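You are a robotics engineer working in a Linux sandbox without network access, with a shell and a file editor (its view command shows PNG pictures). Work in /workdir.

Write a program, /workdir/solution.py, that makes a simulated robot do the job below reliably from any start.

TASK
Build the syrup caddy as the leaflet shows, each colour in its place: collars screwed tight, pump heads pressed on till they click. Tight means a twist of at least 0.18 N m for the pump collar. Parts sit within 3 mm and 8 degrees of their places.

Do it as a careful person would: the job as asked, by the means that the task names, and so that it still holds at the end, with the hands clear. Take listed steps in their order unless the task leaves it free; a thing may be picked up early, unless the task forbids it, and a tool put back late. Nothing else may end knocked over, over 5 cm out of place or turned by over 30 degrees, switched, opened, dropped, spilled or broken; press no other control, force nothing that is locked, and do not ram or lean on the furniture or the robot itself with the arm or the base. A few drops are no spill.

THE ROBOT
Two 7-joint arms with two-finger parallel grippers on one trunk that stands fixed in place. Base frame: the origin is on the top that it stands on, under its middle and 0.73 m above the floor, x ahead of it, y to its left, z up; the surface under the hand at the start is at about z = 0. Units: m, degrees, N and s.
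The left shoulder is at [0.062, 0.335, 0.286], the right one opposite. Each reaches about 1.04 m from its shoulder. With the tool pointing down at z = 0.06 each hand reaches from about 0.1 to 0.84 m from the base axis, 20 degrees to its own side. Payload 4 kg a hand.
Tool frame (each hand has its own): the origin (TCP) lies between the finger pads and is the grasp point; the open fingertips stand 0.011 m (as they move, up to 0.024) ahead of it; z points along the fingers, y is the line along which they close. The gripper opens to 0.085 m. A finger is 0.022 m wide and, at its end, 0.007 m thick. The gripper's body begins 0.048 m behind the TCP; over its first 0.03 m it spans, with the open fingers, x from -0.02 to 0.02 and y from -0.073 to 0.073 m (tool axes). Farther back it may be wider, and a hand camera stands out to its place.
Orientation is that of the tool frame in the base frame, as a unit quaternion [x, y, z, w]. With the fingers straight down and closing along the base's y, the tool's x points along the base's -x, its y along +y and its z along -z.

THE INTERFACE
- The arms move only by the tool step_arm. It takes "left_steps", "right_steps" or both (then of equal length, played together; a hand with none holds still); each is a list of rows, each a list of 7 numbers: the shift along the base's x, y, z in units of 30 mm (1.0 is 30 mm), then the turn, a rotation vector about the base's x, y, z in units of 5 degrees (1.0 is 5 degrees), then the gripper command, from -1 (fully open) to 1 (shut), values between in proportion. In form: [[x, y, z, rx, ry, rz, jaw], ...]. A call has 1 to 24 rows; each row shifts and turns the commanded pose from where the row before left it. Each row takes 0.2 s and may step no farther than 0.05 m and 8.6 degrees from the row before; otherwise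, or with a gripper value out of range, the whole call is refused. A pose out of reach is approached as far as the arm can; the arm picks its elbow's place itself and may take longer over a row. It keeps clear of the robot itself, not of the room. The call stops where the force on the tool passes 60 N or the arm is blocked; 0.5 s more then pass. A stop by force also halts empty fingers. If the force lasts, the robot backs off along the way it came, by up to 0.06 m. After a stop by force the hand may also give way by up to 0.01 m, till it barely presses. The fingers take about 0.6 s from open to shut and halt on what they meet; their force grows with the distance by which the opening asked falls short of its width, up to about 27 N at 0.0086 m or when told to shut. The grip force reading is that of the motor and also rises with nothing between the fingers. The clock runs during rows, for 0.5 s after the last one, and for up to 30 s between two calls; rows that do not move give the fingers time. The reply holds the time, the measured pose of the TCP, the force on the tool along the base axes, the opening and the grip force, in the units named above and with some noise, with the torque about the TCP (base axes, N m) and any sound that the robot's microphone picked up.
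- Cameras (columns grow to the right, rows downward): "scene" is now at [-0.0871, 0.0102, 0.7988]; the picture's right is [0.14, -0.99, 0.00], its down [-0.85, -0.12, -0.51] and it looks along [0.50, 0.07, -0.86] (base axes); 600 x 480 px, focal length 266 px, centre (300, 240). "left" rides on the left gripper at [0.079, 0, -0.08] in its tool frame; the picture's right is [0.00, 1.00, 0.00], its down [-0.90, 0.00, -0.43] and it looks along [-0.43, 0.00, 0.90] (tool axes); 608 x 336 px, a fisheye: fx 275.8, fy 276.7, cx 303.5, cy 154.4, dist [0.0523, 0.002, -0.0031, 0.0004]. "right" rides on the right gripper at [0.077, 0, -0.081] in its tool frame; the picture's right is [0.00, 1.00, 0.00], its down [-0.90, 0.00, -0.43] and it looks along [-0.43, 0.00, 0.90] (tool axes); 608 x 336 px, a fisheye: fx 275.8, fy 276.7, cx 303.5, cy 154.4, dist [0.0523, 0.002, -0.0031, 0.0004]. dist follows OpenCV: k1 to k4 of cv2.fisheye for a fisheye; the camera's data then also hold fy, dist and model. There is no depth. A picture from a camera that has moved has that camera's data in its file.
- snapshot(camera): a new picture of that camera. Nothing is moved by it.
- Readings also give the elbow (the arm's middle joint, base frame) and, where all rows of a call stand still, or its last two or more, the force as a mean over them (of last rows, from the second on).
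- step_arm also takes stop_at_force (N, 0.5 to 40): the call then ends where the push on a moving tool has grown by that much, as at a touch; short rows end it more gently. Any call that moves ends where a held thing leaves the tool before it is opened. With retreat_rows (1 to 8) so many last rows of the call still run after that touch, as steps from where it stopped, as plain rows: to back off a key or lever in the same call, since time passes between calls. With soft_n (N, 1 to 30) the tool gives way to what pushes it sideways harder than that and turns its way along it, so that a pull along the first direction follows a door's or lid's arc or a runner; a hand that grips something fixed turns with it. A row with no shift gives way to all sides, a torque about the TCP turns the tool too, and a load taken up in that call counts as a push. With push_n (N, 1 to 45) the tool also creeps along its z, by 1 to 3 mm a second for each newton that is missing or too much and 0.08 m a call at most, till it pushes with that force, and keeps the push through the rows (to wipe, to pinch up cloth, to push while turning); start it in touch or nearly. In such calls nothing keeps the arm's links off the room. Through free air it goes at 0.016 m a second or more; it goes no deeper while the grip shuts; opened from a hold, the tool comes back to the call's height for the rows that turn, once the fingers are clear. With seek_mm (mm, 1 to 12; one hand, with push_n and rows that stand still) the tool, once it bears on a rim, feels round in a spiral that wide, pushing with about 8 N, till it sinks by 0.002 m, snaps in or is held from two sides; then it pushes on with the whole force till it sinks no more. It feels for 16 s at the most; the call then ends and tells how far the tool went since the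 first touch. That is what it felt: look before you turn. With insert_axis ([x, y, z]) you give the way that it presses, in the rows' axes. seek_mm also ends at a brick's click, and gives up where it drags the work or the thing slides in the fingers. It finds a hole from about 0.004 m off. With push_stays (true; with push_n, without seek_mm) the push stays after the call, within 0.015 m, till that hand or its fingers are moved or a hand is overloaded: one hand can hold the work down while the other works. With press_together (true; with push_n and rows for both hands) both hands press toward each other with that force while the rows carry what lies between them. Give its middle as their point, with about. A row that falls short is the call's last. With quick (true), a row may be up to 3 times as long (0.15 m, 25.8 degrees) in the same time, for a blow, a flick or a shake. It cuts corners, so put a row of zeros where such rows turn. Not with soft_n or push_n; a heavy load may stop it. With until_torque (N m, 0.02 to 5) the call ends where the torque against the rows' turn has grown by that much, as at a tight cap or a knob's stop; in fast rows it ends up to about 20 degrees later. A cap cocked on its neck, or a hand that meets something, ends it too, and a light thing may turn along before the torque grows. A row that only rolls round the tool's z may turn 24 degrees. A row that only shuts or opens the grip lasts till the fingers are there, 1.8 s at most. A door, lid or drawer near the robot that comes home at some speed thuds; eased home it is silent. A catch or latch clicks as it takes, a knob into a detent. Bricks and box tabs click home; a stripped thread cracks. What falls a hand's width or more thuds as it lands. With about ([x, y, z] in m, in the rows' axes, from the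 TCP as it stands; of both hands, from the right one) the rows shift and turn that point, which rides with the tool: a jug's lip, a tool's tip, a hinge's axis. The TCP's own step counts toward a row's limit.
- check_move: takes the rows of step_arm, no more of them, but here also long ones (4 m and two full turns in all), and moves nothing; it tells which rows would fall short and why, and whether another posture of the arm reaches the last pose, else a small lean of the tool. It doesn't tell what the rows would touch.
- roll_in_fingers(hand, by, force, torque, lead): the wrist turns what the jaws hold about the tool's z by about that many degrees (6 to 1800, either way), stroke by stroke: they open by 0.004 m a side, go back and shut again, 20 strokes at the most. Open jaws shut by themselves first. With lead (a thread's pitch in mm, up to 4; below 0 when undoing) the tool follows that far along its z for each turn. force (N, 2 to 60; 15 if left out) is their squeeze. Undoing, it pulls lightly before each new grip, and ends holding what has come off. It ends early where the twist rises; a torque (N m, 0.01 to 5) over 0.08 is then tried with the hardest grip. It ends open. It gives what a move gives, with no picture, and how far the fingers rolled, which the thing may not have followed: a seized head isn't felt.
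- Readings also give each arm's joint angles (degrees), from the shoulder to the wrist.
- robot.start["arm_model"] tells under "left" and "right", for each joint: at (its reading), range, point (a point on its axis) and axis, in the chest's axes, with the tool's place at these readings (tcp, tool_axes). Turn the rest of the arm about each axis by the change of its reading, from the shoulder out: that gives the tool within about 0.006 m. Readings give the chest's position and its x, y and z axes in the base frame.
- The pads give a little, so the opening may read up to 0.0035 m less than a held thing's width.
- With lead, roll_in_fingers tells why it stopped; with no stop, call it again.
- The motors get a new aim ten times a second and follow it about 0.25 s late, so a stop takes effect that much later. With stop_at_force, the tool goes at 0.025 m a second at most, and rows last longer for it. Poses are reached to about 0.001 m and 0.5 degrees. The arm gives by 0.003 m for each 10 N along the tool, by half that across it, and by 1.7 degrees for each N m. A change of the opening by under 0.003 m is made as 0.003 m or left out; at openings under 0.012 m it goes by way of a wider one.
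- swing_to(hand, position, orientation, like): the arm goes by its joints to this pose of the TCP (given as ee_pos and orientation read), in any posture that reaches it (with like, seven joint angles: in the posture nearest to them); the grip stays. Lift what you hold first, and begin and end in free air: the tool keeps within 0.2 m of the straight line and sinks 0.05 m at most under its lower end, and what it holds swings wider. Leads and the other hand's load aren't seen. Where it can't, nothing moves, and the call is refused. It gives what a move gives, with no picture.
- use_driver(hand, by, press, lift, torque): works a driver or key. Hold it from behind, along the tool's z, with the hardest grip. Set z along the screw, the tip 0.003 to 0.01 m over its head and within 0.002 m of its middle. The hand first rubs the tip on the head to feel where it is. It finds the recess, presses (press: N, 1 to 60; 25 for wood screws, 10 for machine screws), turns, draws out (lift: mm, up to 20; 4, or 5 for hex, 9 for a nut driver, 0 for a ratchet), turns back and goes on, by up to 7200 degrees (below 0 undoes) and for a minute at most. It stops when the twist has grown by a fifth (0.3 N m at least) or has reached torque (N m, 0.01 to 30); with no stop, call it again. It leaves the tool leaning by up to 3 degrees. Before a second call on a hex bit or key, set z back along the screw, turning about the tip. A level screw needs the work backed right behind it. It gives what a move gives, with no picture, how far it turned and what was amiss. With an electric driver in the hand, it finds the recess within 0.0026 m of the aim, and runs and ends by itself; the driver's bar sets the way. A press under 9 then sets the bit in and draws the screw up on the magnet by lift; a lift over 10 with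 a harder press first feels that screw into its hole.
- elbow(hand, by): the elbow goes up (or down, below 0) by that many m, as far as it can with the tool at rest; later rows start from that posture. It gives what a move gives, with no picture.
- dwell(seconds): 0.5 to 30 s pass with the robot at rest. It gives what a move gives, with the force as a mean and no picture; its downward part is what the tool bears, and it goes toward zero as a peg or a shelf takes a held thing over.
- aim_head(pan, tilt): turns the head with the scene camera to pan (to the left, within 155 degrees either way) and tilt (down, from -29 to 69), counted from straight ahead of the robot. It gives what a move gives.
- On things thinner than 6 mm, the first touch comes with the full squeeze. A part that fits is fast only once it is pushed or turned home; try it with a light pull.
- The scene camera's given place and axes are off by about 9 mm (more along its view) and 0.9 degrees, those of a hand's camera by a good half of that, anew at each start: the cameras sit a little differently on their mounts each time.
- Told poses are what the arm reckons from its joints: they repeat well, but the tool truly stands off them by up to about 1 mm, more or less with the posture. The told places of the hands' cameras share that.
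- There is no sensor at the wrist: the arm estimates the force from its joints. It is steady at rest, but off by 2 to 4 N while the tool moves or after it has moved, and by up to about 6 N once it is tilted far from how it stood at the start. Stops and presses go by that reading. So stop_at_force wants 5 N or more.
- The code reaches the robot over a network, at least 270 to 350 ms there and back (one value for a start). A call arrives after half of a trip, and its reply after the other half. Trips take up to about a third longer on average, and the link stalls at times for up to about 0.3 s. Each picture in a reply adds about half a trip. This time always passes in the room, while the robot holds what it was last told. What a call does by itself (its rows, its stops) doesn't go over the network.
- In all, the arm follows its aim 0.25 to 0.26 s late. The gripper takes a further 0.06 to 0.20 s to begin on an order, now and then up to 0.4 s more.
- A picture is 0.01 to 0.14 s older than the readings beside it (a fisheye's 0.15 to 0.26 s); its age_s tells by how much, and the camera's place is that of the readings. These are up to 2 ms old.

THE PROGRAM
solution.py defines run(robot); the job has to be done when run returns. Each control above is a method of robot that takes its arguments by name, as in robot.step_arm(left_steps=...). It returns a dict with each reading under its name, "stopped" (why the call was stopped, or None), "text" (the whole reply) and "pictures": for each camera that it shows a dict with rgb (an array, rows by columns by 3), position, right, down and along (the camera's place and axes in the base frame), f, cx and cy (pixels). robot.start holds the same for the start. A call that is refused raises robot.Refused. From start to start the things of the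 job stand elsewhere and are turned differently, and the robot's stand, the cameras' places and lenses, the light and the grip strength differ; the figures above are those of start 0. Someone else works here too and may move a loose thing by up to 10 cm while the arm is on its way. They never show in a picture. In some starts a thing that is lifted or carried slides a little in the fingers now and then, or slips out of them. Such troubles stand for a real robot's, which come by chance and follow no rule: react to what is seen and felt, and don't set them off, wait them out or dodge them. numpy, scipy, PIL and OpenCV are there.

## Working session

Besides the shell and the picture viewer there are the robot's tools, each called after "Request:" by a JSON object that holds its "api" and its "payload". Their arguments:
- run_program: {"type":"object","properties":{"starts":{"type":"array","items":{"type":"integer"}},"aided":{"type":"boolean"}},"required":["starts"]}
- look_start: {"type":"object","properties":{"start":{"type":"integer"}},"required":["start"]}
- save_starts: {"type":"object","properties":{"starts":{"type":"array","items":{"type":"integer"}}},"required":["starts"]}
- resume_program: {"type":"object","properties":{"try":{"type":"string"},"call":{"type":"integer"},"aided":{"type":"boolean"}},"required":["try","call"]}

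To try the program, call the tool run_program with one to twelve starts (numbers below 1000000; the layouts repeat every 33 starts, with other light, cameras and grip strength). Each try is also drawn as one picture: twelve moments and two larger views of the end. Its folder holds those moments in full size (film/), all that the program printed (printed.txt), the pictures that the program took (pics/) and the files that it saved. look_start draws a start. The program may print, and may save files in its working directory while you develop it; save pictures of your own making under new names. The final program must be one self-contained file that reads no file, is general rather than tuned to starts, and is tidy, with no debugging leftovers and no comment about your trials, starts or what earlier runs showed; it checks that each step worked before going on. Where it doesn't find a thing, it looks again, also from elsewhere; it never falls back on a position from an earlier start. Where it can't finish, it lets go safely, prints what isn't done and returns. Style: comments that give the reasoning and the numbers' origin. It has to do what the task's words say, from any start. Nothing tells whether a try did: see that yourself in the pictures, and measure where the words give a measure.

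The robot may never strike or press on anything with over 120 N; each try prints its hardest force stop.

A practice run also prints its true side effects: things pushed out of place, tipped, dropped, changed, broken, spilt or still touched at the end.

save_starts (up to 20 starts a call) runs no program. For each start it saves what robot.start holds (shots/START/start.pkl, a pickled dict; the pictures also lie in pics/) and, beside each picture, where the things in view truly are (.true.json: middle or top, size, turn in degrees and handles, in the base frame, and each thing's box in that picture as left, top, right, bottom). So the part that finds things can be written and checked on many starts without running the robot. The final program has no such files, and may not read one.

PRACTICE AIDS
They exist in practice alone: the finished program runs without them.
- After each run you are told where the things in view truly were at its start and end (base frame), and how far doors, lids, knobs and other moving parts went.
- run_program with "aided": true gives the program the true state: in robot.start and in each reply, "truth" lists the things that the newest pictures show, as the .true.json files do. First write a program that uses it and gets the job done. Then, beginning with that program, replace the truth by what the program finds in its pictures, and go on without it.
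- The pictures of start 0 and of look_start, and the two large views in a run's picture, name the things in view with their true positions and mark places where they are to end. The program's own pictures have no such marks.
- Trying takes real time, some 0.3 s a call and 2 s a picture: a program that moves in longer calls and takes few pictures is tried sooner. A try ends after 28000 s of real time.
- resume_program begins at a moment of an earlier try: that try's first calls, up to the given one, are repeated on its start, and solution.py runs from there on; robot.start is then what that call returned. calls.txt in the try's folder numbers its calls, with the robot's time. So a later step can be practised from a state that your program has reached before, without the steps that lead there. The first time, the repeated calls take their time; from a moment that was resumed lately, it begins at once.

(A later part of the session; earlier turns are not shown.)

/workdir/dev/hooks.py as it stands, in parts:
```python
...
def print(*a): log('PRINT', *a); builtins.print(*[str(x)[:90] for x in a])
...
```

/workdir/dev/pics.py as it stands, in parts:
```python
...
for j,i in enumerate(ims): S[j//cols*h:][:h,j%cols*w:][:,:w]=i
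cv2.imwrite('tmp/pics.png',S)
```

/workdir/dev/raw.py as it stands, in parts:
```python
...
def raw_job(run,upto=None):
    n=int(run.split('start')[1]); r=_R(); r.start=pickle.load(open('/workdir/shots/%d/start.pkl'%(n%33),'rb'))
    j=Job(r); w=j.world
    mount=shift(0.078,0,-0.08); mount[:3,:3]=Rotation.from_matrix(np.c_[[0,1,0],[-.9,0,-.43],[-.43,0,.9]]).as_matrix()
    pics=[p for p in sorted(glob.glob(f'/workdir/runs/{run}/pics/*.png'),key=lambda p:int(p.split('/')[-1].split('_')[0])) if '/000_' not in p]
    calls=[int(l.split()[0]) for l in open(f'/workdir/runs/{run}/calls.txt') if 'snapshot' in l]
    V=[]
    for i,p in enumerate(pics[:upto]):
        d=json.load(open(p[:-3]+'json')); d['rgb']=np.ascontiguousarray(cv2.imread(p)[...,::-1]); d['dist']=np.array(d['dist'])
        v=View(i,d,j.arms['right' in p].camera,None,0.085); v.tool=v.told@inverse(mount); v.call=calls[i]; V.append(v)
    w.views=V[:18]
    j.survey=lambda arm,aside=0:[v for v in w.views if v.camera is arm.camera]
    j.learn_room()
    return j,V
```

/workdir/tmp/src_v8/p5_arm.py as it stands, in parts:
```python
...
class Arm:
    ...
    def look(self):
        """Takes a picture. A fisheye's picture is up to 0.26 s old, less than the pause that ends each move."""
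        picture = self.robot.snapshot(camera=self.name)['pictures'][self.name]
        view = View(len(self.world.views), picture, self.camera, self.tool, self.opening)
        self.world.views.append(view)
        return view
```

```bash
cd /workdir; cat runs/0{22,27,28,37}_*/printed.txt | grep -E "slipped|slid" | sed -E 's/.*the (lime|mango|ginger|white|black) //' | sort | uniq -c; for r in runs/0{19,20,22,27,28,37}_*; do s=$(grep -E "slipped|slid" $r/printed.txt | sed -E 's/.*the (l|m|g|w|b)[a-z]+ ([a-z]+) (slipped|slid).*/\1-\2/' | tr '\n' ' '); [ -n "$s" ] && echo "${r:5} $s"; done; awk '$1>400' runs/037_start198/calls.txt | awk '{printf "%s:%s ", $1,substr($4,1,2)}'
```

```text
      2 bottle slipped out of the fingers.
      2 collar slipped out of the fingers.
      7 head slipped out of the fingers.
     16 plate slipped out of the fingers.
      3 pump slipped out of the fingers.
019_start136 g-bottle b-collar b-collar 
020_start149 m-bottle m-bottle 
020_start150 g-bottle b-collar g-head 
020_start151 g-head 
020_start152 m-plate 
020_start169 w-pump g-head 
022_start157 w-pump 
022_start158 w-pump 
022_start164 l-head 
027_start170 m-plate 
027_start171 m-plate 
027_start172 g-bottle 
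027_start173 b-collar m-head g-plate 
027_start174 m-head 
027_start175 b-collar g-plate 
028_start186 m-plate 
028_start189 m-bottle l-head l-plate 
028_start190 m-head l-plate 
028_start192 w-pump 
028_start193 g-plate 
037_start198 g-plate 
037_start199 g-plate l-plate l-plate l-plate l-plate 
037_start200 m-head 
037_start201 m-head 
037_start221 m-plate m-plate 
401:st 402:st 403:sn 404:st 405:st 406:st 407:st 408:st 409:st 410:st 411:st 412:st 413:st 414:sn 415:st 416:sw 417:sw 418:sn 419:st 420:sn 421:st 422:st 423:st 424:st 425:st 426:st 427:sn 428:sw 429:st 430:sw 431:sn 432:sw 433:sn 434:sw 435:sw 436:sn 437:sw 438:sn 439:sw 440:sn 441:sw 442:sn 443:st 444:sw 445:sn 446:st 447:sn 448:st 449:st 450:st 451:st 452:sn 453:sw 454:sw 455:st 456:st 457:sn 458:st 459:st 460:st 461:st 462:sn 463:st 464:st 465:sw 466:sw 467:sn 468:st 469:sn 470:st 471:st 472:st 473:st 474:sn 475:sw 476:sw 477:st 478:st 479:sn 480:st 481:st 482:st 483:st 484:st 485:sn 486:st 487:sw 488:sn 489:sw 490:sn 491:sw 492:sn 493:st 494:sw 495:sw 496:sn 497:st 498:sn 499:st 500:st 501:st 502:st 503:st 504:st 505:st 506:st 507:sw 508:sw 509:sn 510:sw 511:sn 512:sw 513:sn 514:st 515:sw 516:sw 517:sn 518:st 519:sn 520:st 521:st 522:st 523:st 524:st 525:st 526:st 527:st 528:st 529:sw 530:sw 531:sn 532:sw 533:sn 534:sw 535:sn 536:st 537:sw 538:sw 539:sn 540:st 541:sn 542:st 543:sw 544:sw 545:sn 546:sw 547:sn 548:sw 549:sn 550:st 551:sw 552:sn 553:st 554:st 555:sn 556:st 557:st 558:st 559:st 560:st 561:st 562:st 563:st 564:sw 565:sn 566:sw 567:sn 568:sw 569:sw 570:sn 571:sw 572:sn 573:sw 574:sn 575:sw 576:sn 577:sw 578:sn 579:sw 580:sn 581:sw 582:sn 583:st 584:sw 585:sw 586:sn 587:st 588:sn 589:st 590:sw 591:sw 592:sn 593:sw 594:sn 595:sw 596:sn 597:st 598:sw 599:sw 600:sn 601:st 602:sn 603:st 604:sw 605:sw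 606:sn 607:sw 608:sn 609:sw 610:sw 611:sn 612:st 613:sw 614:sw 615:sn 616:st 617:sn 618:st 619:sw 620:sw 621:sn 622:sw 623:sn 624:sw 625:sw 626:sn 627:sw 628:sn 629:sw 630:sn 631:sw 632:sn 633:st 634:sw 635:sw 636:sn 637:st 638:sn 639:st 640:sw 641:sw 642:sn 643:sw 644:sn 645:sw 646:sn 647:sw 
```

```bash
cd /workdir; diff runs/022_start155/solution.py runs/027_start170/solution.py | cut -c1-170 | head -420
```

```text
30a31,34
> class Touched(Trouble):
>     """A hand met something where the way was thought to be free."""
> 
> 
540a545
>     The share is 0 if too little of the thing would be in view to tell.
981c986,989
<         pose, share = self.best_fit(part, list(guesses), views, FREE)
---
>         pose, _ = self.best_fit(part, list(guesses), views, FREE)
>         # Patches of colour hardly tell a part's ends apart, but its edges do: so it is also tried end for end.
>         bulk = shift(*max(part.shape, key=lambda prism: prism.half.prod()).middle)
>         pose, share = self.best_fit(part, [pose, pose @ bulk @ turn('x', 180) @ inverse(bulk)], views, FREE)
1243c1251
<                 raise Trouble(f'the {self.name} hand was stopped: {stopped}')
---
>                 raise Touched(f'the {self.name} hand was stopped: {stopped}')
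1413a1422
>                 awkward += kind == 'pump' and 280 < lean < 320      # pointing away from the camera, it hides too
1619a1629,1650
>     def can_take(self, part, without=None):
>         """Whether a grasp with the usual reserve gets the part on its way, if need be with another thing gone."""
>         world, things, bold = self.world, self.world.things, self.bold
>         world.things, self.bold = [thing for thing in things if thing is not without], False
>         try:
>             return bool(self.to_pick(part))
>         except NoWay:
>             return False
>         finally:
>             world.things, self.bold = things, bold
> 
>     def in_the_way(self, part, loose):
>         """The loose part to set aside first, if any: it lies over this one's place, or keeps the hands from it."""
>         there, above = part.placed(self.world.caddy.pose @ part.seat), grid([0], [0], np.arange(0, 0.1, 5 * MM))[0, 0]
>         hemmed_in = self.bold and not self.can_take(part)
>         for other in sorted(loose, key=lambda other: other.distance(part.centre)):
>             over = there.distance(carry(other.pose, skin_of(other.kind)[0])[:, None] - above).min() < MM
>             beside = hemmed_in and norm(other.centre - part.centre) < 0.2       # the hand and its camera span that
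>             if (over or beside and self.can_take(part, other)) and self.can_take(other):
>                 return other
>         return None
> 
1761,1763c1792,1793
<         for part in self.parts:
<             loose = part.sure and not part.built and not self.holder_of(part)
<             if loose and part.kind != 'pump' and view.number > part.found + 2:      # a pump is too thin to tell
---
>         for part in self.loose():
>             if part.kind != 'pump' and view.number > part.found + 2:        # a pump is too thin to tell
1775a1806,1809
>     def loose(self):
>         """The parts that are known to wait somewhere on the top."""
>         return [part for part in self.parts if part.sure and not part.built and not self.holder_of(part)]
> 
1872c1906,1907
<         if better > max(share + 0.2, 0.45 if share > 0.15 else 0) and (share < 0.3 or distance > UNSEEN or angle > 9):
---
>         gone = 0 < share < 0.15
>         if better > max(share + 0.2, 0 if gone else 0.45) and (share < 0.3 or distance > UNSEEN or angle > 9):
1889c1924
<         elif view.number > caddy.found + 3:     # if it has only just been found, this picture shows too little of it
---
>         elif share and view.number > caddy.found + 3:   # if it has just been found, this picture shows too little of it
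1901c1936
<             elif kind == 'bottle' and part.kind == 'pump' and share < 0.2:
---
>             elif kind == 'bottle' and part.kind == 'pump' and 0 < share < 0.2:
1923c1958,1964
<         arm.go(tool, within=3 * MM, step=0.006, stop_at_force=12)
---
>         try:
>             arm.go(tool, within=3 * MM, step=0.006, stop_at_force=12)
>         except Touched:
>             for part in self.loose():
>                 if part.distance(arm.tool[:3, 3]) < 0.08:       # as far as the open fingers stand out
>                     self.lose(part)
>             raise
1935a1977
>             self.planner.failed.append(planned @ grasp.pose)        # it stays on that list if the step doesn't work
1940d1981
<                 self.planner.failed.append(planned @ grasp.pose)
1941a1983
>             self.planner.failed.pop()
2142a2185,2190
>         if not self.holder_of(part):
>             # One that stands in a tube or stand has no better place to wait.
>             others = [other for other in self.loose() if other is not part and not in_holder(other, other.pose)]
>             other = self.planner.in_the_way(part, others)
>             if other is not None:
>                 self.get_rid(self.pick(other))
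2163c2211,2212
<         if share > 0.2:
---
>         seen = share > (0.25 if part.kind in LOOSE else 0.4)        # the fingers hide much of a collar or head
>         if seen:
2165c2214
<         if share < 0.2 or not self.is_at_place(part, 0.0 if part.fast else LOOSE.get(part.kind, 0.0)):
---
>         if not seen or not self.is_at_place(part, 0.0 if part.fast else LOOSE.get(part.kind, 0.0)):
```

```bash
cd /workdir; cat > dev/slips.py <<'E'
"""pictures before each slip: slips.py RUN..."""
import sys,glob,cv2,numpy as np,json
ims=[]
for run in sys.argv[1:]:
    L=[l.split() for l in open(f'runs/{run}/calls.txt')]; calls=[l for l in L if 'snapshot' in l]
    pics=[p for p in sorted(glob.glob(f'runs/{run}/pics/*.png'),key=lambda p:int(p.split('/')[-1].split('_')[0])) if '/000_' not in p]
    I=[cv2.imread(p) for p in pics]
    shut=[np.median(i[290:300,270:336].max(-1))<70 and i[212:250,293:314].std()<25 and np.ptp(np.median(i[212:250,293:314].reshape(-1,3),0))<22 for i in I]
    for k in range(20,len(I)):
        if shut[k] and not shut[k-1] and k>len(I)*0.0:
            a,b=int(calls[k-1][0]),int(calls[k][0])
            print(run,k,a,b,' '.join(f'{l[3][:2]}{float(l[1])-float(m[1]):.1f}' for m,l in zip(L[a-1:b-1],L[a:b])))
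            im=I[k-1][60:336,150:460]; im=(255*(im/255.)**.7).astype(np.uint8).copy(); cv2.putText(im,f'{run[-3:]} c{a}',(4,16),0,.6,(0,255,255),2); ims.append(im)
cols=6;h,w=ims[0].shape[:2]; S=np.zeros((-(-len(ims)//cols)*h,cols*w,3),np.uint8)
for j,i in enumerate(ims): S[j//cols*h:][:h,j%cols*w:][:,:w]=i
cv2.imwrite('tmp/pics.png',S)
E
python3 dev/slips.py 027_start170 027_start171 027_start173 027_start175 028_start186 028_start189 028_start190 028_start193 037_start198 037_start199 037_start221 037_start200 037_start201
```

```text
027_start170 27 75 81 st1.7 st1.0 st4.3 st1.6 st1.8 sn0.3
027_start170 34 109 111 sw4.8 sn0.3
027_start170 43 142 148 st3.8 st1.0 st1.0 st1.3 st2.6 sn0.4
027_start170 48 163 168 st1.4 st3.5 st1.2 st2.7 sn0.3
027_start170 83 321 328 st2.4 sw1.9 st1.4 st4.3 st1.6 st1.0 sn0.4
027_start170 89 350 356 st2.4 st1.5 st4.2 st1.7 st1.1 sn0.3
027_start170 94 372 380 st2.7 st2.2 st1.7 st1.5 st17.5 st1.8 st1.7 sn0.3
027_start170 108 437 444 st1.6 st3.4 st1.9 st1.8 st1.5 sw3.6 sn0.3
027_start171 27 70 75 st1.8 st4.5 st1.2 st1.6 sn0.3
027_start171 32 92 100 st1.7 st1.0 st1.0 st4.2 st1.7 st1.7 st1.0 sn0.4
027_start171 41 130 133 sw2.7 st2.4 sn0.3
027_start171 44 142 144 st2.0 sn0.3
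027_start171 50 163 169 st1.5 st1.0 st3.4 st1.3 st2.6 sn0.4
027_start171 63 221 223 sw2.9 sn0.4
027_start171 79 293 300 st1.8 sw1.7 st1.3 st4.2 st1.6 st1.0 sn0.3
027_start171 85 322 328 st2.4 st1.4 st4.3 st1.6 st1.0 sn0.3
027_start171 91 350 356 st1.9 st1.6 st4.5 st1.6 st1.1 sn0.3
027_start171 96 370 379 st1.9 st1.1 st1.0 st1.9 st1.4 st3.1 st1.3 st1.6 sn0.3
027_start171 104 409 417 st3.9 st1.0 st1.1 st1.9 st2.0 st1.4 sw3.6 sn0.4
027_start171 111 435 441 st1.9 st1.0 st2.7 st1.2 st1.6 sn0.3
027_start173 39 117 122 st3.9 st1.2 st1.5 st2.6 sn0.5
027_start173 44 136 141 st3.8 st1.2 st1.5 st2.7 sn0.4
027_start173 49 155 160 st1.4 st3.5 st1.3 st2.7 sn0.5
027_start173 54 175 179 st5.0 st2.0 st2.8 sn0.4
027_start173 87 281 287 st2.7 st1.2 sw7.0 sw4.0 sw2.8 sn0.5
027_start173 99 335 342 st2.7 sw1.9 st1.1 st4.5 st1.8 st1.2 sn0.3
027_start173 105 364 370 st2.0 st1.7 st4.5 st1.7 st1.1 sn0.5
027_start173 109 383 387 sw6.5 sw3.8 sw2.9 sn0.5
027_start173 135 471 478 st2.0 sw2.2 st1.4 st4.2 st1.7 st1.1 sn0.4
027_start173 137 490 494 st4.8 sw7.5 sw3.3 sn0.4
027_start173 139 496 503 st1.7 st3.6 st1.0 st1.1 st1.9 st2.9 sn0.3
027_start173 152 554 559 st1.7 st3.4 st2.0 st2.9 sn0.4
027_start173 154 564 566 st3.0 sn0.4
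027_start173 163 601 603 sw6.8 sn0.4
027_start175 37 100 102 st6.1 sn0.3
027_start175 47 143 148 st1.3 st3.5 st1.2 st2.6 sn0.3
027_start175 52 163 168 st3.8 st1.0 st1.3 st2.6 sn0.3
027_start175 57 183 190 st1.5 st3.4 st1.1 st1.0 st1.2 st2.7 sn0.3
027_start175 61 205 207 st6.0 sn0.4
027_start175 70 244 246 sw5.2 sn0.3
027_start175 91 337 344 st2.0 sw2.0 st1.2 st4.4 st1.6 st1.1 sn0.4
027_start175 93 348 350 st6.7 sn0.4
027_start175 97 367 373 st2.5 st1.5 st4.3 st1.6 st1.0 sn0.3
027_start175 103 396 402 st2.5 st1.4 st4.5 st1.6 st1.1 sn0.3
027_start175 107 413 419 sw9.4 st5.0 st1.5 sw6.6 sw3.9 sn0.3
027_start175 119 461 469 st1.8 st1.0 st1.3 st1.5 st6.1 st1.2 st1.7 sn0.3
027_start175 124 485 490 st2.0 st2.7 st1.2 st1.6 sn0.4
028_start186 38 117 121 st3.9 st1.4 st2.7 sn0.3
028_start186 67 239 244 st3.1 st3.4 st1.5 st2.8 sn0.4
028_start186 77 287 294 st1.9 sw2.1 st1.0 st4.3 st1.6 st1.0 sn0.4
028_start186 83 317 323 st2.0 st1.5 st4.4 st1.7 st1.1 sn0.3
028_start186 88 337 344 st2.7 st2.3 st1.5 st17.5 st1.6 st1.7 sn0.3
028_start186 99 386 391 st2.1 st2.8 st1.2 st1.7 sn0.3
028_start186 103 402 405 sw4.0 sw1.5 sn0.3
028_start186 111 421 425 st1.9 sw4.0 sw3.6 sn0.3
028_start186 115 432 434 st6.3 sn0.3
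028_start186 120 456 466 sw6.6 st6.7 st1.3 st3.3 st1.3 st1.6 st1.8 sw3.7 sw2.9 sn0.5
028_start189 30 87 96 st3.5 st1.1 st3.4 st1.1 st1.9 st2.0 st1.1 sw2.9 sn0.3
028_start189 58 198 204 st1.4 st3.5 st1.0 st1.4 st2.6 sn0.4
028_start189 88 328 336 st2.7 st2.1 st1.6 st1.5 st17.4 st1.7 st1.7 sn0.4
028_start189 93 356 360 sw5.5 sw5.0 sw3.8 sn0.4
028_start189 106 403 408 st4.9 st1.0 st1.4 st3.1 sn0.3
028_start189 111 432 438 st2.4 st1.5 st4.2 st1.6 st1.0 sn0.4
028_start189 119 464 471 st2.5 sw1.7 st1.3 st4.2 st1.6 st1.1 sn0.3
028_start189 126 496 498 st6.1 sn0.3
028_start189 132 520 525 st4.1 st1.9 st2.8 sw3.6 sn0.3
028_start189 139 545 550 st2.1 st2.5 st1.2 st1.7 sn0.3
028_start189 146 574 576 sw5.5 sn0.4
028_start190 36 110 115 st4.0 st1.3 sw7.4 sw3.6 sn0.3
028_start190 38 117 123 st1.5 st3.4 st1.1 st1.4 st2.7 sn0.3
028_start190 44 144 147 sw3.5 st3.0 sn0.4
028_start190 48 160 167 st1.4 st3.4 st1.1 st1.0 st1.3 st2.6 sn0.4
028_start190 70 259 264 st1.4 st1.0 sw3.3 st1.5 sn0.3
028_start190 79 300 307 st2.0 sw2.1 st1.0 st4.3 st1.6 st1.1 sn0.3
028_start190 85 330 336 st2.0 st1.3 st4.5 st1.7 st1.1 sn0.3
028_start190 89 346 349 sw5.1 sw1.6 sn0.4
028_start190 101 375 377 st6.1 sn0.3
028_start193 36 109 112 sw3.0 st2.5 sn0.3
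028_start193 45 144 150 st3.9 st1.0 st1.0 st1.4 st2.7 sn0.3
028_start193 70 255 257 st6.0 sn0.3
028_start193 75 277 284 st1.9 sw1.9 st1.2 st4.2 st1.6 st1.0 sn0.3
028_start193 81 306 312 st1.9 st1.5 st4.2 st1.6 st1.0 sn0.3
028_start193 87 334 340 st2.2 st1.4 st4.4 st1.6 st1.0 sn0.3
028_start193 91 351 357 sw6.5 st6.5 st1.5 st1.7 sw1.7 sn0.3
028_start193 98 377 382 st2.0 st2.7 st1.2 st1.9 sn0.2
028_start193 104 405 409 st2.0 sw5.6 sw3.0 sn0.3
037_start198 35 125 130 st1.6 st3.5 st1.2 st2.7 sn0.4
037_start198 41 150 153 sw5.4 st3.1 sn0.4
037_start198 46 171 174 sw3.3 st3.1 sn0.4
037_start198 52 193 201 st2.7 st1.1 st1.0 st4.4 st2.9 st1.3 st1.8 sn0.3
037_start198 62 238 243 st1.4 st1.0 sw3.3 st1.5 sn0.4
037_start198 75 288 290 sw2.3 sn0.3
037_start198 77 299 304 st1.4 st1.1 sw1.7 st1.6 sn0.4
037_start198 84 332 339 st1.9 sw2.1 st1.2 st4.3 st1.7 st1.0 sn0.3
037_start198 90 364 370 st2.0 st1.5 st4.2 st1.8 st1.1 sn0.4
037_start198 95 388 396 st2.7 st1.9 st1.6 st1.7 st17.5 st1.7 st1.7 sn0.4
037_start198 98 414 418 st5.4 sw3.0 sw3.3 sn0.4
037_start198 101 427 431 sw4.5 st1.0 sw1.6 sn0.4
037_start198 111 457 462 st1.9 st2.9 st1.3 st1.6 sn0.4
037_start198 120 492 496 st4.6 sw4.5 sw3.4 sn0.3
037_start198 125 513 517 st2.8 sw7.9 sw3.2 sn0.4
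037_start198 130 535 539 st2.5 sw3.4 sw3.3 sn0.3
037_start198 146 582 586 st3.5 sw3.5 sw3.2 sn0.4
037_start198 151 596 600 st2.6 sw3.3 sw3.4 sn0.3
037_start198 156 611 615 st2.5 sw4.5 sw3.4 sn0.3
037_start198 164 632 636 st3.1 sw4.7 sw3.2 sn0.4
037_start199 24 75 77 st3.9 sn0.5
037_start199 27 85 90 st2.1 st4.3 st1.7 st1.7 sn0.4
037_start199 55 209 213 st4.0 st1.6 st2.7 sn0.4
037_start199 60 229 234 st4.0 st1.1 st1.5 st2.7 sn0.4
037_start199 66 257 259 sw2.8 sn0.4
037_start199 88 362 370 st2.6 st2.2 st1.6 st1.5 st17.6 st1.9 st1.7 sn0.5
037_start199 97 416 419 st6.6 st1.1 sn0.4
037_start199 101 440 447 st2.4 sw2.0 st1.4 st4.3 st1.7 st1.1 sn0.4
037_start199 105 457 466 sw5.2 sw3.7 st2.9 st1.1 st1.4 sw6.0 sw3.1 sw2.2 sn0.4
037_start199 109 476 478 st6.1 sn0.4
037_start199 113 496 502 st2.8 sw2.6 sw2.5 sw2.5 sw3.3 sn0.4
037_start199 128 576 583 st2.2 st1.8 sw2.7 sw2.7 sw2.7 sw3.0 sn0.4
037_start199 131 590 594 sw3.6 st1.1 sw1.6 sn0.4
037_start199 137 609 614 sw5.2 sw2.9 st1.1 sw3.2 sn0.4
037_start199 156 655 658 st6.6 st1.9 sn0.3
037_start199 164 698 700 st6.9 sn0.4
037_start199 167 711 723 st1.9 sw2.6 sw2.7 st4.7 st1.1 st1.1 st1.5 st1.3 st1.7 st1.1 sw6.0 sn0.4
037_start199 180 770 775 sw7.5 sw6.0 st6.6 st1.7 sn0.3
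037_start221 36 122 125 sw3.3 st2.5 sn0.3
037_start221 40 136 141 st1.5 st3.5 st1.4 st2.6 sn0.4
037_start221 45 157 166 st1.5 st1.0 st1.0 st3.5 st1.0 st1.0 st1.5 st2.6 sn0.3
037_start221 74 294 301 st2.5 sw2.1 st1.3 st4.2 st1.6 st1.1 sn0.3
037_start221 80 324 331 st2.5 sw1.7 st1.2 st4.3 st1.6 st1.0 sn0.4
037_start221 85 343 350 st2.7 st2.3 st1.5 st17.4 st1.7 st1.6 sn0.3
037_start221 96 394 399 st2.6 st2.8 st1.4 st1.6 sn0.4
037_start221 100 411 415 sw2.9 st1.0 sw2.4 sn0.3
037_start221 107 431 442 st1.9 st1.1 st3.4 st1.2 st2.2 st1.8 st2.8 st1.0 st1.1 sw4.1 sn0.4
037_start221 120 479 483 sw2.4 sw2.1 sw2.1 sn0.4
037_start200 77 312 319 st2.0 sw2.1 st1.2 st4.2 st1.6 st1.1 sn0.3
037_start200 83 341 348 st2.4 sw2.2 st1.0 st4.4 st1.7 st1.0 sn0.3
037_start200 87 358 362 sw2.3 st1.0 sw8.9 sn0.3
037_start200 105 437 444 st1.8 st1.1 st1.1 st2.3 st1.2 st1.5 sn0.4
037_start200 107 451 453 st6.0 sn0.4
037_start200 115 489 494 st1.9 st2.6 st1.3 st1.6 sn0.4
037_start201 44 167 170 sw3.3 st3.1 sn0.3
037_start201 52 208 210 st6.4 sn0.3
037_start201 77 325 331 st2.0 st1.8 st4.3 st1.6 st1.1 sn0.3
037_start201 83 355 361 st2.4 st1.6 st4.4 st1.6 st1.1 sn0.3
037_start201 86 367 375 st3.9 st3.5 st1.7 st2.9 st1.0 sw7.3 sw2.9 sn0.4
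037_start201 206 638 640 sw2.8 sn0.3
```

View /workdir/tmp/pics.png

```text
read_image /workdir/tmp/pics.png failed: ret.returncode=1, ret.stderr=b'convert: the picture is 1860x6900 pixels; each side may be at most 4096\n'
```

```bash
cd /workdir; cat > dev/some.py <<'E'
"""chosen pictures: some.py cols RUN:call,call ..."""
import sys,glob,cv2,numpy as np
ims=[]; cols=int(sys.argv[1])
for a in sys.argv[2:]:
    run,cs=a.split(':'); run=glob.glob(f'runs/{run[:3]}_start{run[4:]}')[0]
    calls=[int(l.split()[0]) for l in open(f'{run}/calls.txt') if 'snapshot' in l]
    pics=[p for p in sorted(glob.glob(f'{run}/pics/*.png'),key=lambda p:int(p.split('/')[-1].split('_')[0])) if '/000_' not in p]
    for c in cs.split(','):
        im=cv2.imread(pics[calls.index(int(c))])[:300,120:490]; im=(255*(im/255.)**.7).astype(np.uint8).copy(); cv2.putText(im,f'{run[-3:]} c{c}',(4,16),0,.6,(0,255,255),2); ims.append(im)
h,w=ims[0].shape[:2]; S=np.zeros((-(-len(ims)//cols)*h,cols*w,3),np.uint8)
for j,i in enumerate(ims): S[j//cols*h:][:h,j%cols*w:][:,:w]=i
cv2.imwrite('tmp/pics.png',S)
E
python3 dev/some.py 5 037_198:427,431,433,447,452 037_221:411,415 037_199:457,466,590,609,711 028_186:402 028_193:405 037_198:498,519,541,555,588,602
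```

```text
(no output)
```

View /workdir/tmp/pics.png

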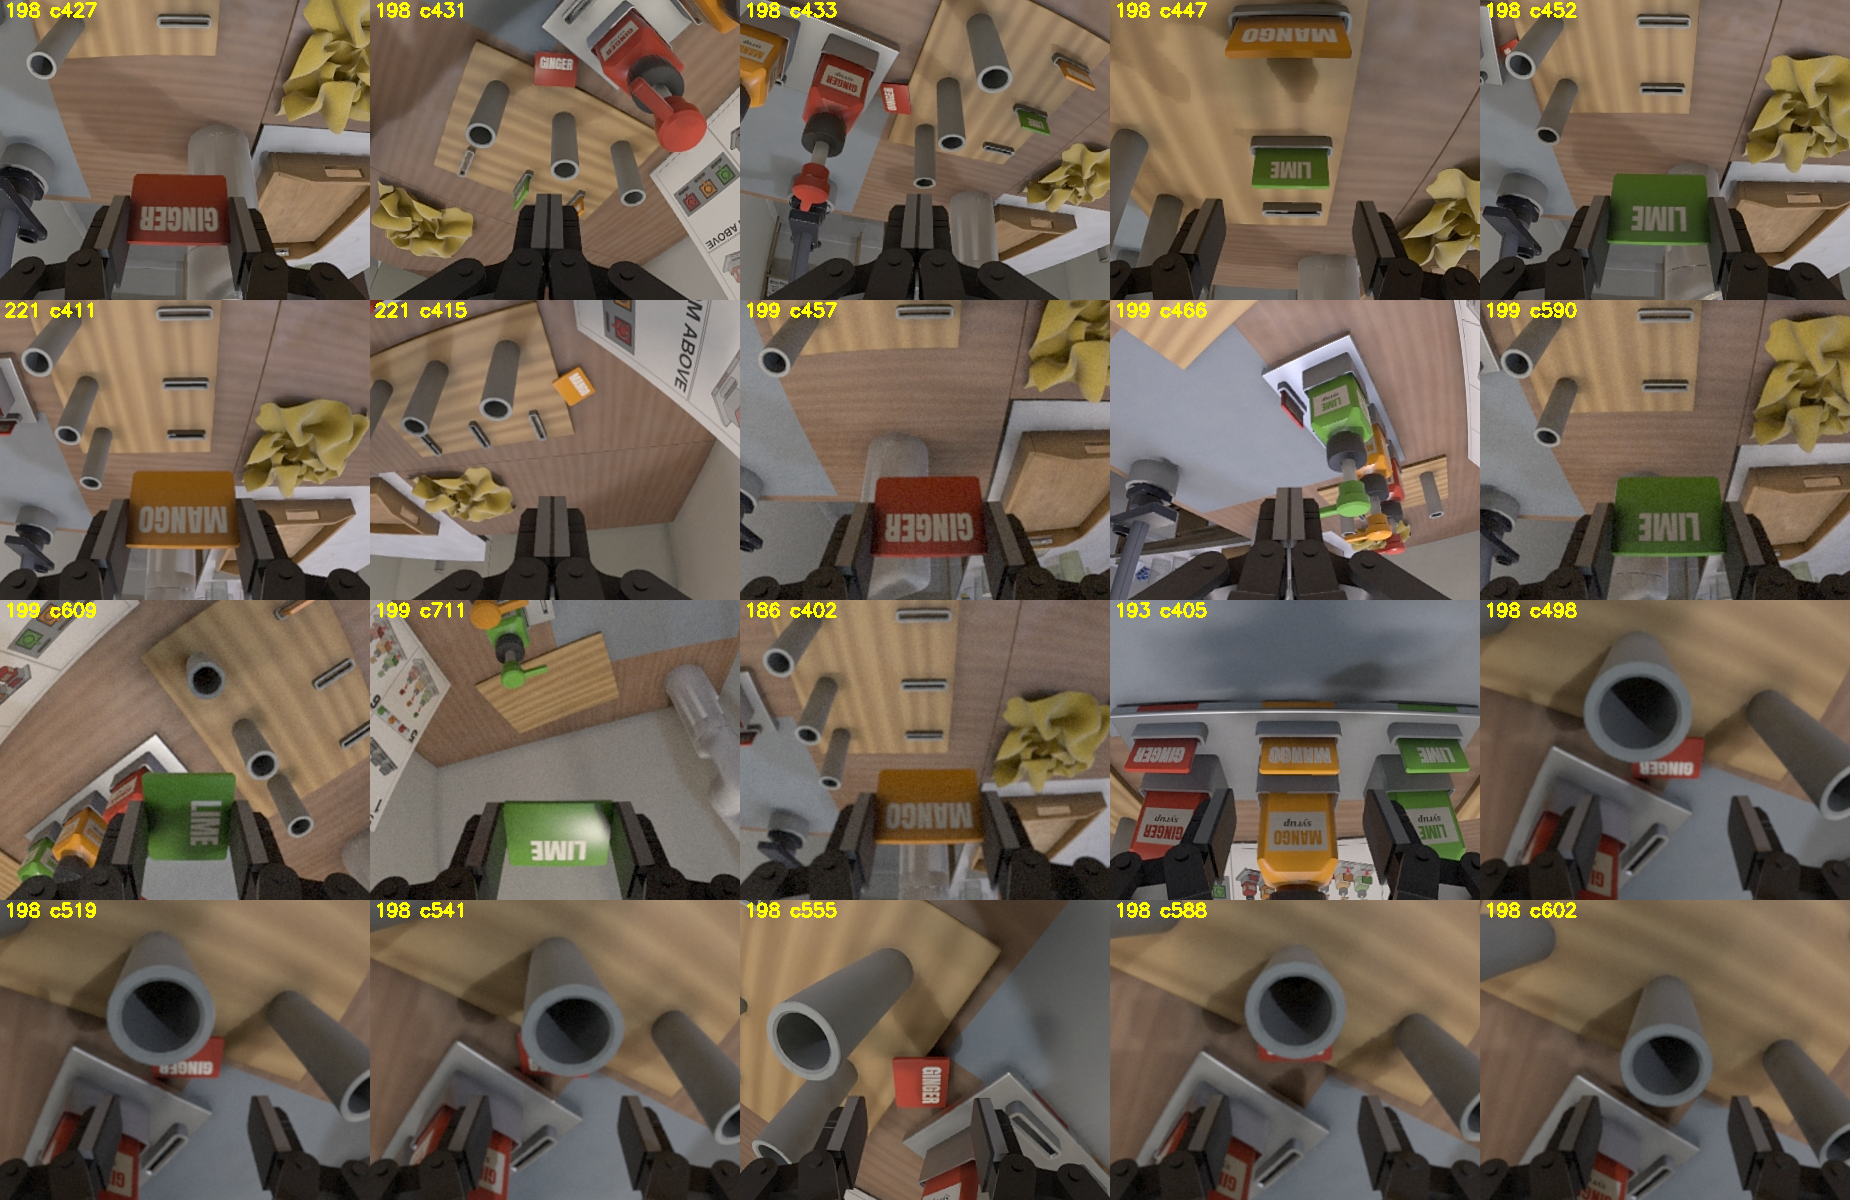

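```bash
cd /workdir; ls; wc -l src/*.py; cat src/p0*.py src/p1*.py
```

```text
dev
pics
runs
shots
solution.py
src
start0
tmp
   142 src/p0_geometry.py
   122 src/p1_things.py
   135 src/p2_view.py
   294 src/p3_fit.py
   393 src/p4_world.py
   276 src/p5_arm.py
   329 src/p6_plan.py
   659 src/p7_job.py
  2350 total
"""Builds the syrup caddy in the leaflet's order: bottles, pumps, collars, heads, name plates.

The hand cameras survey the top and are calibrated on those same pictures. Each part is found by
fitting its outline to several pictures. One planner moves every part: it tries grasps with both arms
against a model of the room, and sets a part down or hands it over where no single grasp will do.
Lengths are in metres and angles in degrees unless a name or a comment says otherwise.
"""
import contextlib
import functools
import itertools
from dataclasses import dataclass, field

import cv2
import numpy as np
from scipy import ndimage
from scipy.optimize import least_squares
from scipy.spatial.transform import Rotation

MM = 0.001
UP = np.array([0.0, 0.0, 1.0])


class Trouble(Exception):
    """A step didn't work; the caller looks again and tries anew."""


class Barred(Trouble):
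    """An arm finds no way to its aim, or ends short of it without touching anything."""


class Touched(Trouble):
    """A hand met something where the way was thought to be free."""


class NoWay(Trouble):
    """No grasp gets a part to its place as things stand."""


# ---------------------------------------------------------------------------------------- geometry

def shift(x=0.0, y=0.0, z=0.0):
    pose = np.eye(4)
    pose[:3, 3] = x, y, z
    return pose


def turn(axis, degrees):
    """The pose that turns about 'x', 'y', 'z' or a unit vector."""
    axis = np.eye(3)['xyz'.index(axis)] if isinstance(axis, str) else np.asarray(axis)
    pose = np.eye(4)
    pose[:3, :3] = Rotation.from_rotvec(axis * np.radians(degrees)).as_matrix()
    return pose


def inverse(pose):
    return np.linalg.inv(pose)


def carry(pose, points):
    """Points given in the pose's frame, in the outer frame. Many poses give many sets of points."""
    return points @ np.swapaxes(pose[..., :3, :3], -1, -2) + (pose[:3, 3] if pose.ndim == 2 else pose[:, None, :3, 3])


def moved(pose, by):
    """The pose (or poses) shifted along the outer frame's axes."""
    pose = pose.copy()
    pose[..., :3, 3] += by
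    return pose


def norm(vectors):
    return np.sqrt(np.einsum('...i,...i', vectors, vectors))


def unit(vectors):
    return vectors / np.maximum(norm(vectors), 1e-12)[..., None]


def cross(a, b):
    """As np.cross, but several times quicker on small arrays."""
    return a[..., [1, 2, 0]] * b[..., [2, 0, 1]] - a[..., [2, 0, 1]] * b[..., [1, 2, 0]]


def angle_between(a, b):
    return np.degrees(np.arccos(np.clip(np.sum(unit(a) * unit(b), -1), -1, 1)))


def tilt_of(pose):
    return angle_between(pose[..., :3, 2], UP)


def yaw_of(pose):
    return np.degrees(np.arctan2(pose[1, 0], pose[0, 0]))


def upright(pose):
    return shift(*pose[:3, 3]) @ turn('z', yaw_of(pose))


def grid(*axes):
    return np.stack(np.meshgrid(*axes, indexing='ij'), -1)


def tool_pose(x, y, z, yaw=0.0, pitch=0.0):
    """Fingers down. At yaw 0 the camera is on the robot's side; pitch swings the fingertips away from it."""
    return shift(x, y, z) @ turn('z', yaw) @ turn('y', 180 - pitch)


class Prism:
    """An upright prism with rounded corners: a box, a cylinder or anything between. Given in mm.

    `top` is the (width, depth, corner radius) of the upper face where it differs from the lower one.
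    """

    def __init__(self, z0, z1, width, depth=None, radius=None, x=0.0, y=0.0, top=None):
        section = (width, width, width / 2) if depth is None else (width, depth, radius or 0.0)
        rings = [self._ring(*face, z) for face, z in ((section, z0), (top or section, z1))]
        self.corners = (np.concatenate(rings) + (x, y, 0)) * MM
        width, depth, radius = np.mean([section, top or section], 0)
        self.middle = np.array([x, y, (z0 + z1) / 2]) * MM
        self.half = np.array([width, depth, z1 - z0]) / 2 * MM
        self.radius = radius * MM

    @staticmethod
    def _ring(width, depth, radius, z):
        steps = 1 if radius == 0 else 4 if radius < 9 else 8
        angles = (np.arange(4 * steps) + 0.5) * np.pi / 2 / steps
        spokes = np.c_[np.cos(angles), np.sin(angles)]
        ring = np.sign(spokes) * (width / 2 - radius, depth / 2 - radius) + radius * spokes
        return np.c_[ring, np.full(len(ring), z)]

    def distance(self, points):
        """Signed distance of points in the prism's own frame; below zero inside."""
        beyond = np.abs(points - self.middle) - self.half
        a, b, up = beyond[..., 0] + self.radius, beyond[..., 1] + self.radius, beyond[..., 2]
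        side = np.hypot(np.maximum(a, 0), np.maximum(b, 0)) + np.minimum(np.maximum(a, b), 0) - self.radius
        return np.hypot(np.maximum(side, 0), np.maximum(up, 0)) + np.minimum(np.maximum(side, up), 0)


def apart(a, b):
    """The distance and the angle between two poses."""
    return norm(a[:3, 3] - b[:3, 3]), np.degrees(Rotation.from_matrix(a[:3, :3].T @ b[:3, :3]).magnitude())


# ------------------------------------------------------------------------------------------ things
# All sizes were measured in the hand cameras' pictures and with the fingers. A part's frame has its
# origin under the middle of its foot and z up, as it stands in the finished caddy.

COLOURS = ('lime', 'mango', 'ginger')
PITCH = 88                      # mm from socket to socket
SOCKET_Y, SLOT_Y = 16, -40      # mm from the caddy's middle; x runs to the right as seen from the slots
BOARD = 9 * MM                  # the boards' thickness

SHAPES = {
    'bottle': [Prism(0, 75.5, 50.5, 50.5, 7.5), Prism(75.5, 89, 50.5, 50.5, 7.5, top=(27, 27, 13.5)),
               Prism(89, 106, 27.5)],
    'pump': [Prism(0, 59, 6), Prism(59, 69, 6, top=(20, 20, 10)), Prism(69, 96, 20), Prism(96, 99, 28),
             Prism(99, 128, 12), Prism(128, 138, 8)],
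    'collar': [Prism(0, 21, 36)],
    'head': [Prism(0, 13, 21.5), Prism(13, 21, 28), Prism(21, 23, 28, top=(24.5, 24.5, 12.25)),
             Prism(14.5, 20, 30, 7, x=25)],
    'plate': [Prism(0, 36, 46, 4)],
    'caddy': [Prism(0, 12, 270, 110)]
             + [Prism(12, 45, 56.5, 56.5, 2, x=k * PITCH, y=SOCKET_Y) for k in (-1, 0, 1)]
             + [Prism(12, 22, 52.5, 10.5, 2, x=k * PITCH, y=SLOT_Y) for k in (-1, 0, 1)],
    'stem': [Prism(104, 128, 12), Prism(128, 138, 8)],      # what shows of a pump above its collar
    'tube': [Prism(0, 92, 25)],
    'stand': [Prism(0, 10, 54, 12)],
    'board': [Prism(0, 9, 260, 200)],
}

# Edges that show within a thing's outline, such as mouths and labels: flat prisms, each with the way that it faces.
RIMS = {
    'bottle': [(Prism(106, 106, 27.5), UP), (Prism(106, 106, 22), UP)]
              + [(Prism(42, 69.5, 37 * abs(y), 37 * abs(x), x=25 * x, y=25 * y), (x, y, 0))
                 for x, y in ((1, 0), (0, 1), (-1, 0), (0, -1))],
    'pump': [(Prism(99, 99, 28), UP)],
    'stem': [(Prism(138, 138, 8), UP)],
    'collar': [(Prism(21, 21, 36), UP), (Prism(21, 21, 14), UP), (Prism(0, 0, 36), -UP), (Prism(0, 0, 30), -UP)],
    'head': [(Prism(23, 23, 24.5), UP), (Prism(0, 0, 21.5), -UP), (Prism(0, 0, 9), -UP)],
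    'plate': [(Prism(36, 36, 46, 4), UP)],
    'caddy': [(Prism(12, 12, 270, 110), UP)]
             + [(Prism(45, 45, 54, 54, x=k * PITCH, y=SOCKET_Y), UP) for k in (-1, 0, 1)]
             + [(Prism(22, 22, 50, 8, x=k * PITCH, y=SLOT_Y), UP) for k in (-1, 0, 1)],
}

SYMMETRY = {'bottle': 4, 'pump': 24, 'collar': 24, 'head': 1, 'plate': 2}   # round parts are tried every 15 degrees
HOLDERS = {'pump': 'tube', 'plate': 'stand'}    # what these parts stand in at the start

# Each part's foot in the finished caddy, in mm over the top. A collar first rests 9 mm higher, on its thread.
SEATS = {'bottle': 13, 'pump': 23, 'collar': 106, 'head': 151, 'plate': 13}


def seat_of(kind, place):
    """A part's pose in the caddy's frame at the left (0), middle or right place. Spouts point over the slots."""
    spot = shift((place - 1) * PITCH * MM, (SLOT_Y if kind == 'plate' else SOCKET_Y) * MM, SEATS[kind] * MM)
    return spot @ turn('z', -90 if kind == 'head' else 0)


def in_holder(part, pose):
    """Pumps and plates stand only where a tube, stand or slot holds them up."""
    return part.kind in HOLDERS and tilt_of(pose) < 20


@dataclass(eq=False)
class Thing:
    kind: str
    colour: str = ''
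    pose: np.ndarray = None
    shape: list = field(default=None, repr=False)
    seat: np.ndarray = None     # its place, as a pose in the caddy's frame
    built: bool = False
    fast: bool = False          # screwed tight or snapped on
    sure: bool = False          # whether its pose can be relied on
    since: int = 0              # the number of the first picture that shows it where it is now
    found: int = -99            # how many pictures had been taken when it was last searched for and found

    def __post_init__(self):
        self.shape = self.shape or SHAPES[self.kind]
        self.corners = np.concatenate([prism.corners for prism in self.shape])
        self.middle = UP * (self.corners[:, 2].min() + self.corners[:, 2].max()) / 2
        self.reach = norm(self.corners - self.middle).max()

    def __str__(self):
        return f'{self.colour} {self.kind}'

    @property
    def centre(self):
        return carry(self.pose, self.middle)

    def placed(self, pose):
        """A stand-in for this thing at another pose."""
        return Thing(self.kind, self.colour, pose, self.shape)

    def distance(self, points):
        local = carry(inverse(self.pose), points)
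        return np.min([prism.distance(local) for prism in self.shape], 0)


PAD_BALLS, FINGER_BALLS = 30, 78    # so many of the hand's balls, counted from the first, are its pads and its fingers


def hand_balls(opening):
    """Balls (x, y, z, radius in the tool frame) that fill the hand.

    Each finger is a parallel linkage of 57.5 mm, so its pad moves ahead by 13 mm as it shuts.
    """
    face = opening / 2 / MM
    joint = -77.5 + np.sqrt(57.5 ** 2 - (face - 5.7) ** 2)
    knuckle = np.array([55.5 + 6.6 * face / 42.5, -64 - 24 * face / 42.5])

    def link(start, end, count, across, radius):
        return [(x, side * y, z, radius) for y, z in np.linspace(start, end, count) for x in across for side in (1, -1)]

    balls = link((face + 3.75, joint + 10), (face + 3.75, joint + 41.5), 5, (-8, 0, 8), 3.9)
    balls += link((face + 9, joint + 15), (face + 24, joint - 5), 3, (-7, 7), 7)
    balls += link((face + 25.5, joint - 14), knuckle, 3, (-8, 8), 7.5)
    balls += link((face + 7.5, joint), (18, -70), 4, (-13, 0, 13), 7)
    balls += link((10, -80), (46, -85), 3, (0,), 21)
    balls += [(0, 0, z, 40) for z in (-115, -145)]                                 # the gripper's housing
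    balls += [(81, 0, -95, 20), (55, 0, -112, 18)]                                 # camera and bracket
    balls += link((11, -100), (11, -112), 2, (-43,), 18)                           # a box opposite the camera
    balls += link((0, -154), (26, -154), 2, (52,), 28)                             # the wrist's camera housing
    return np.array(balls) * MM
```

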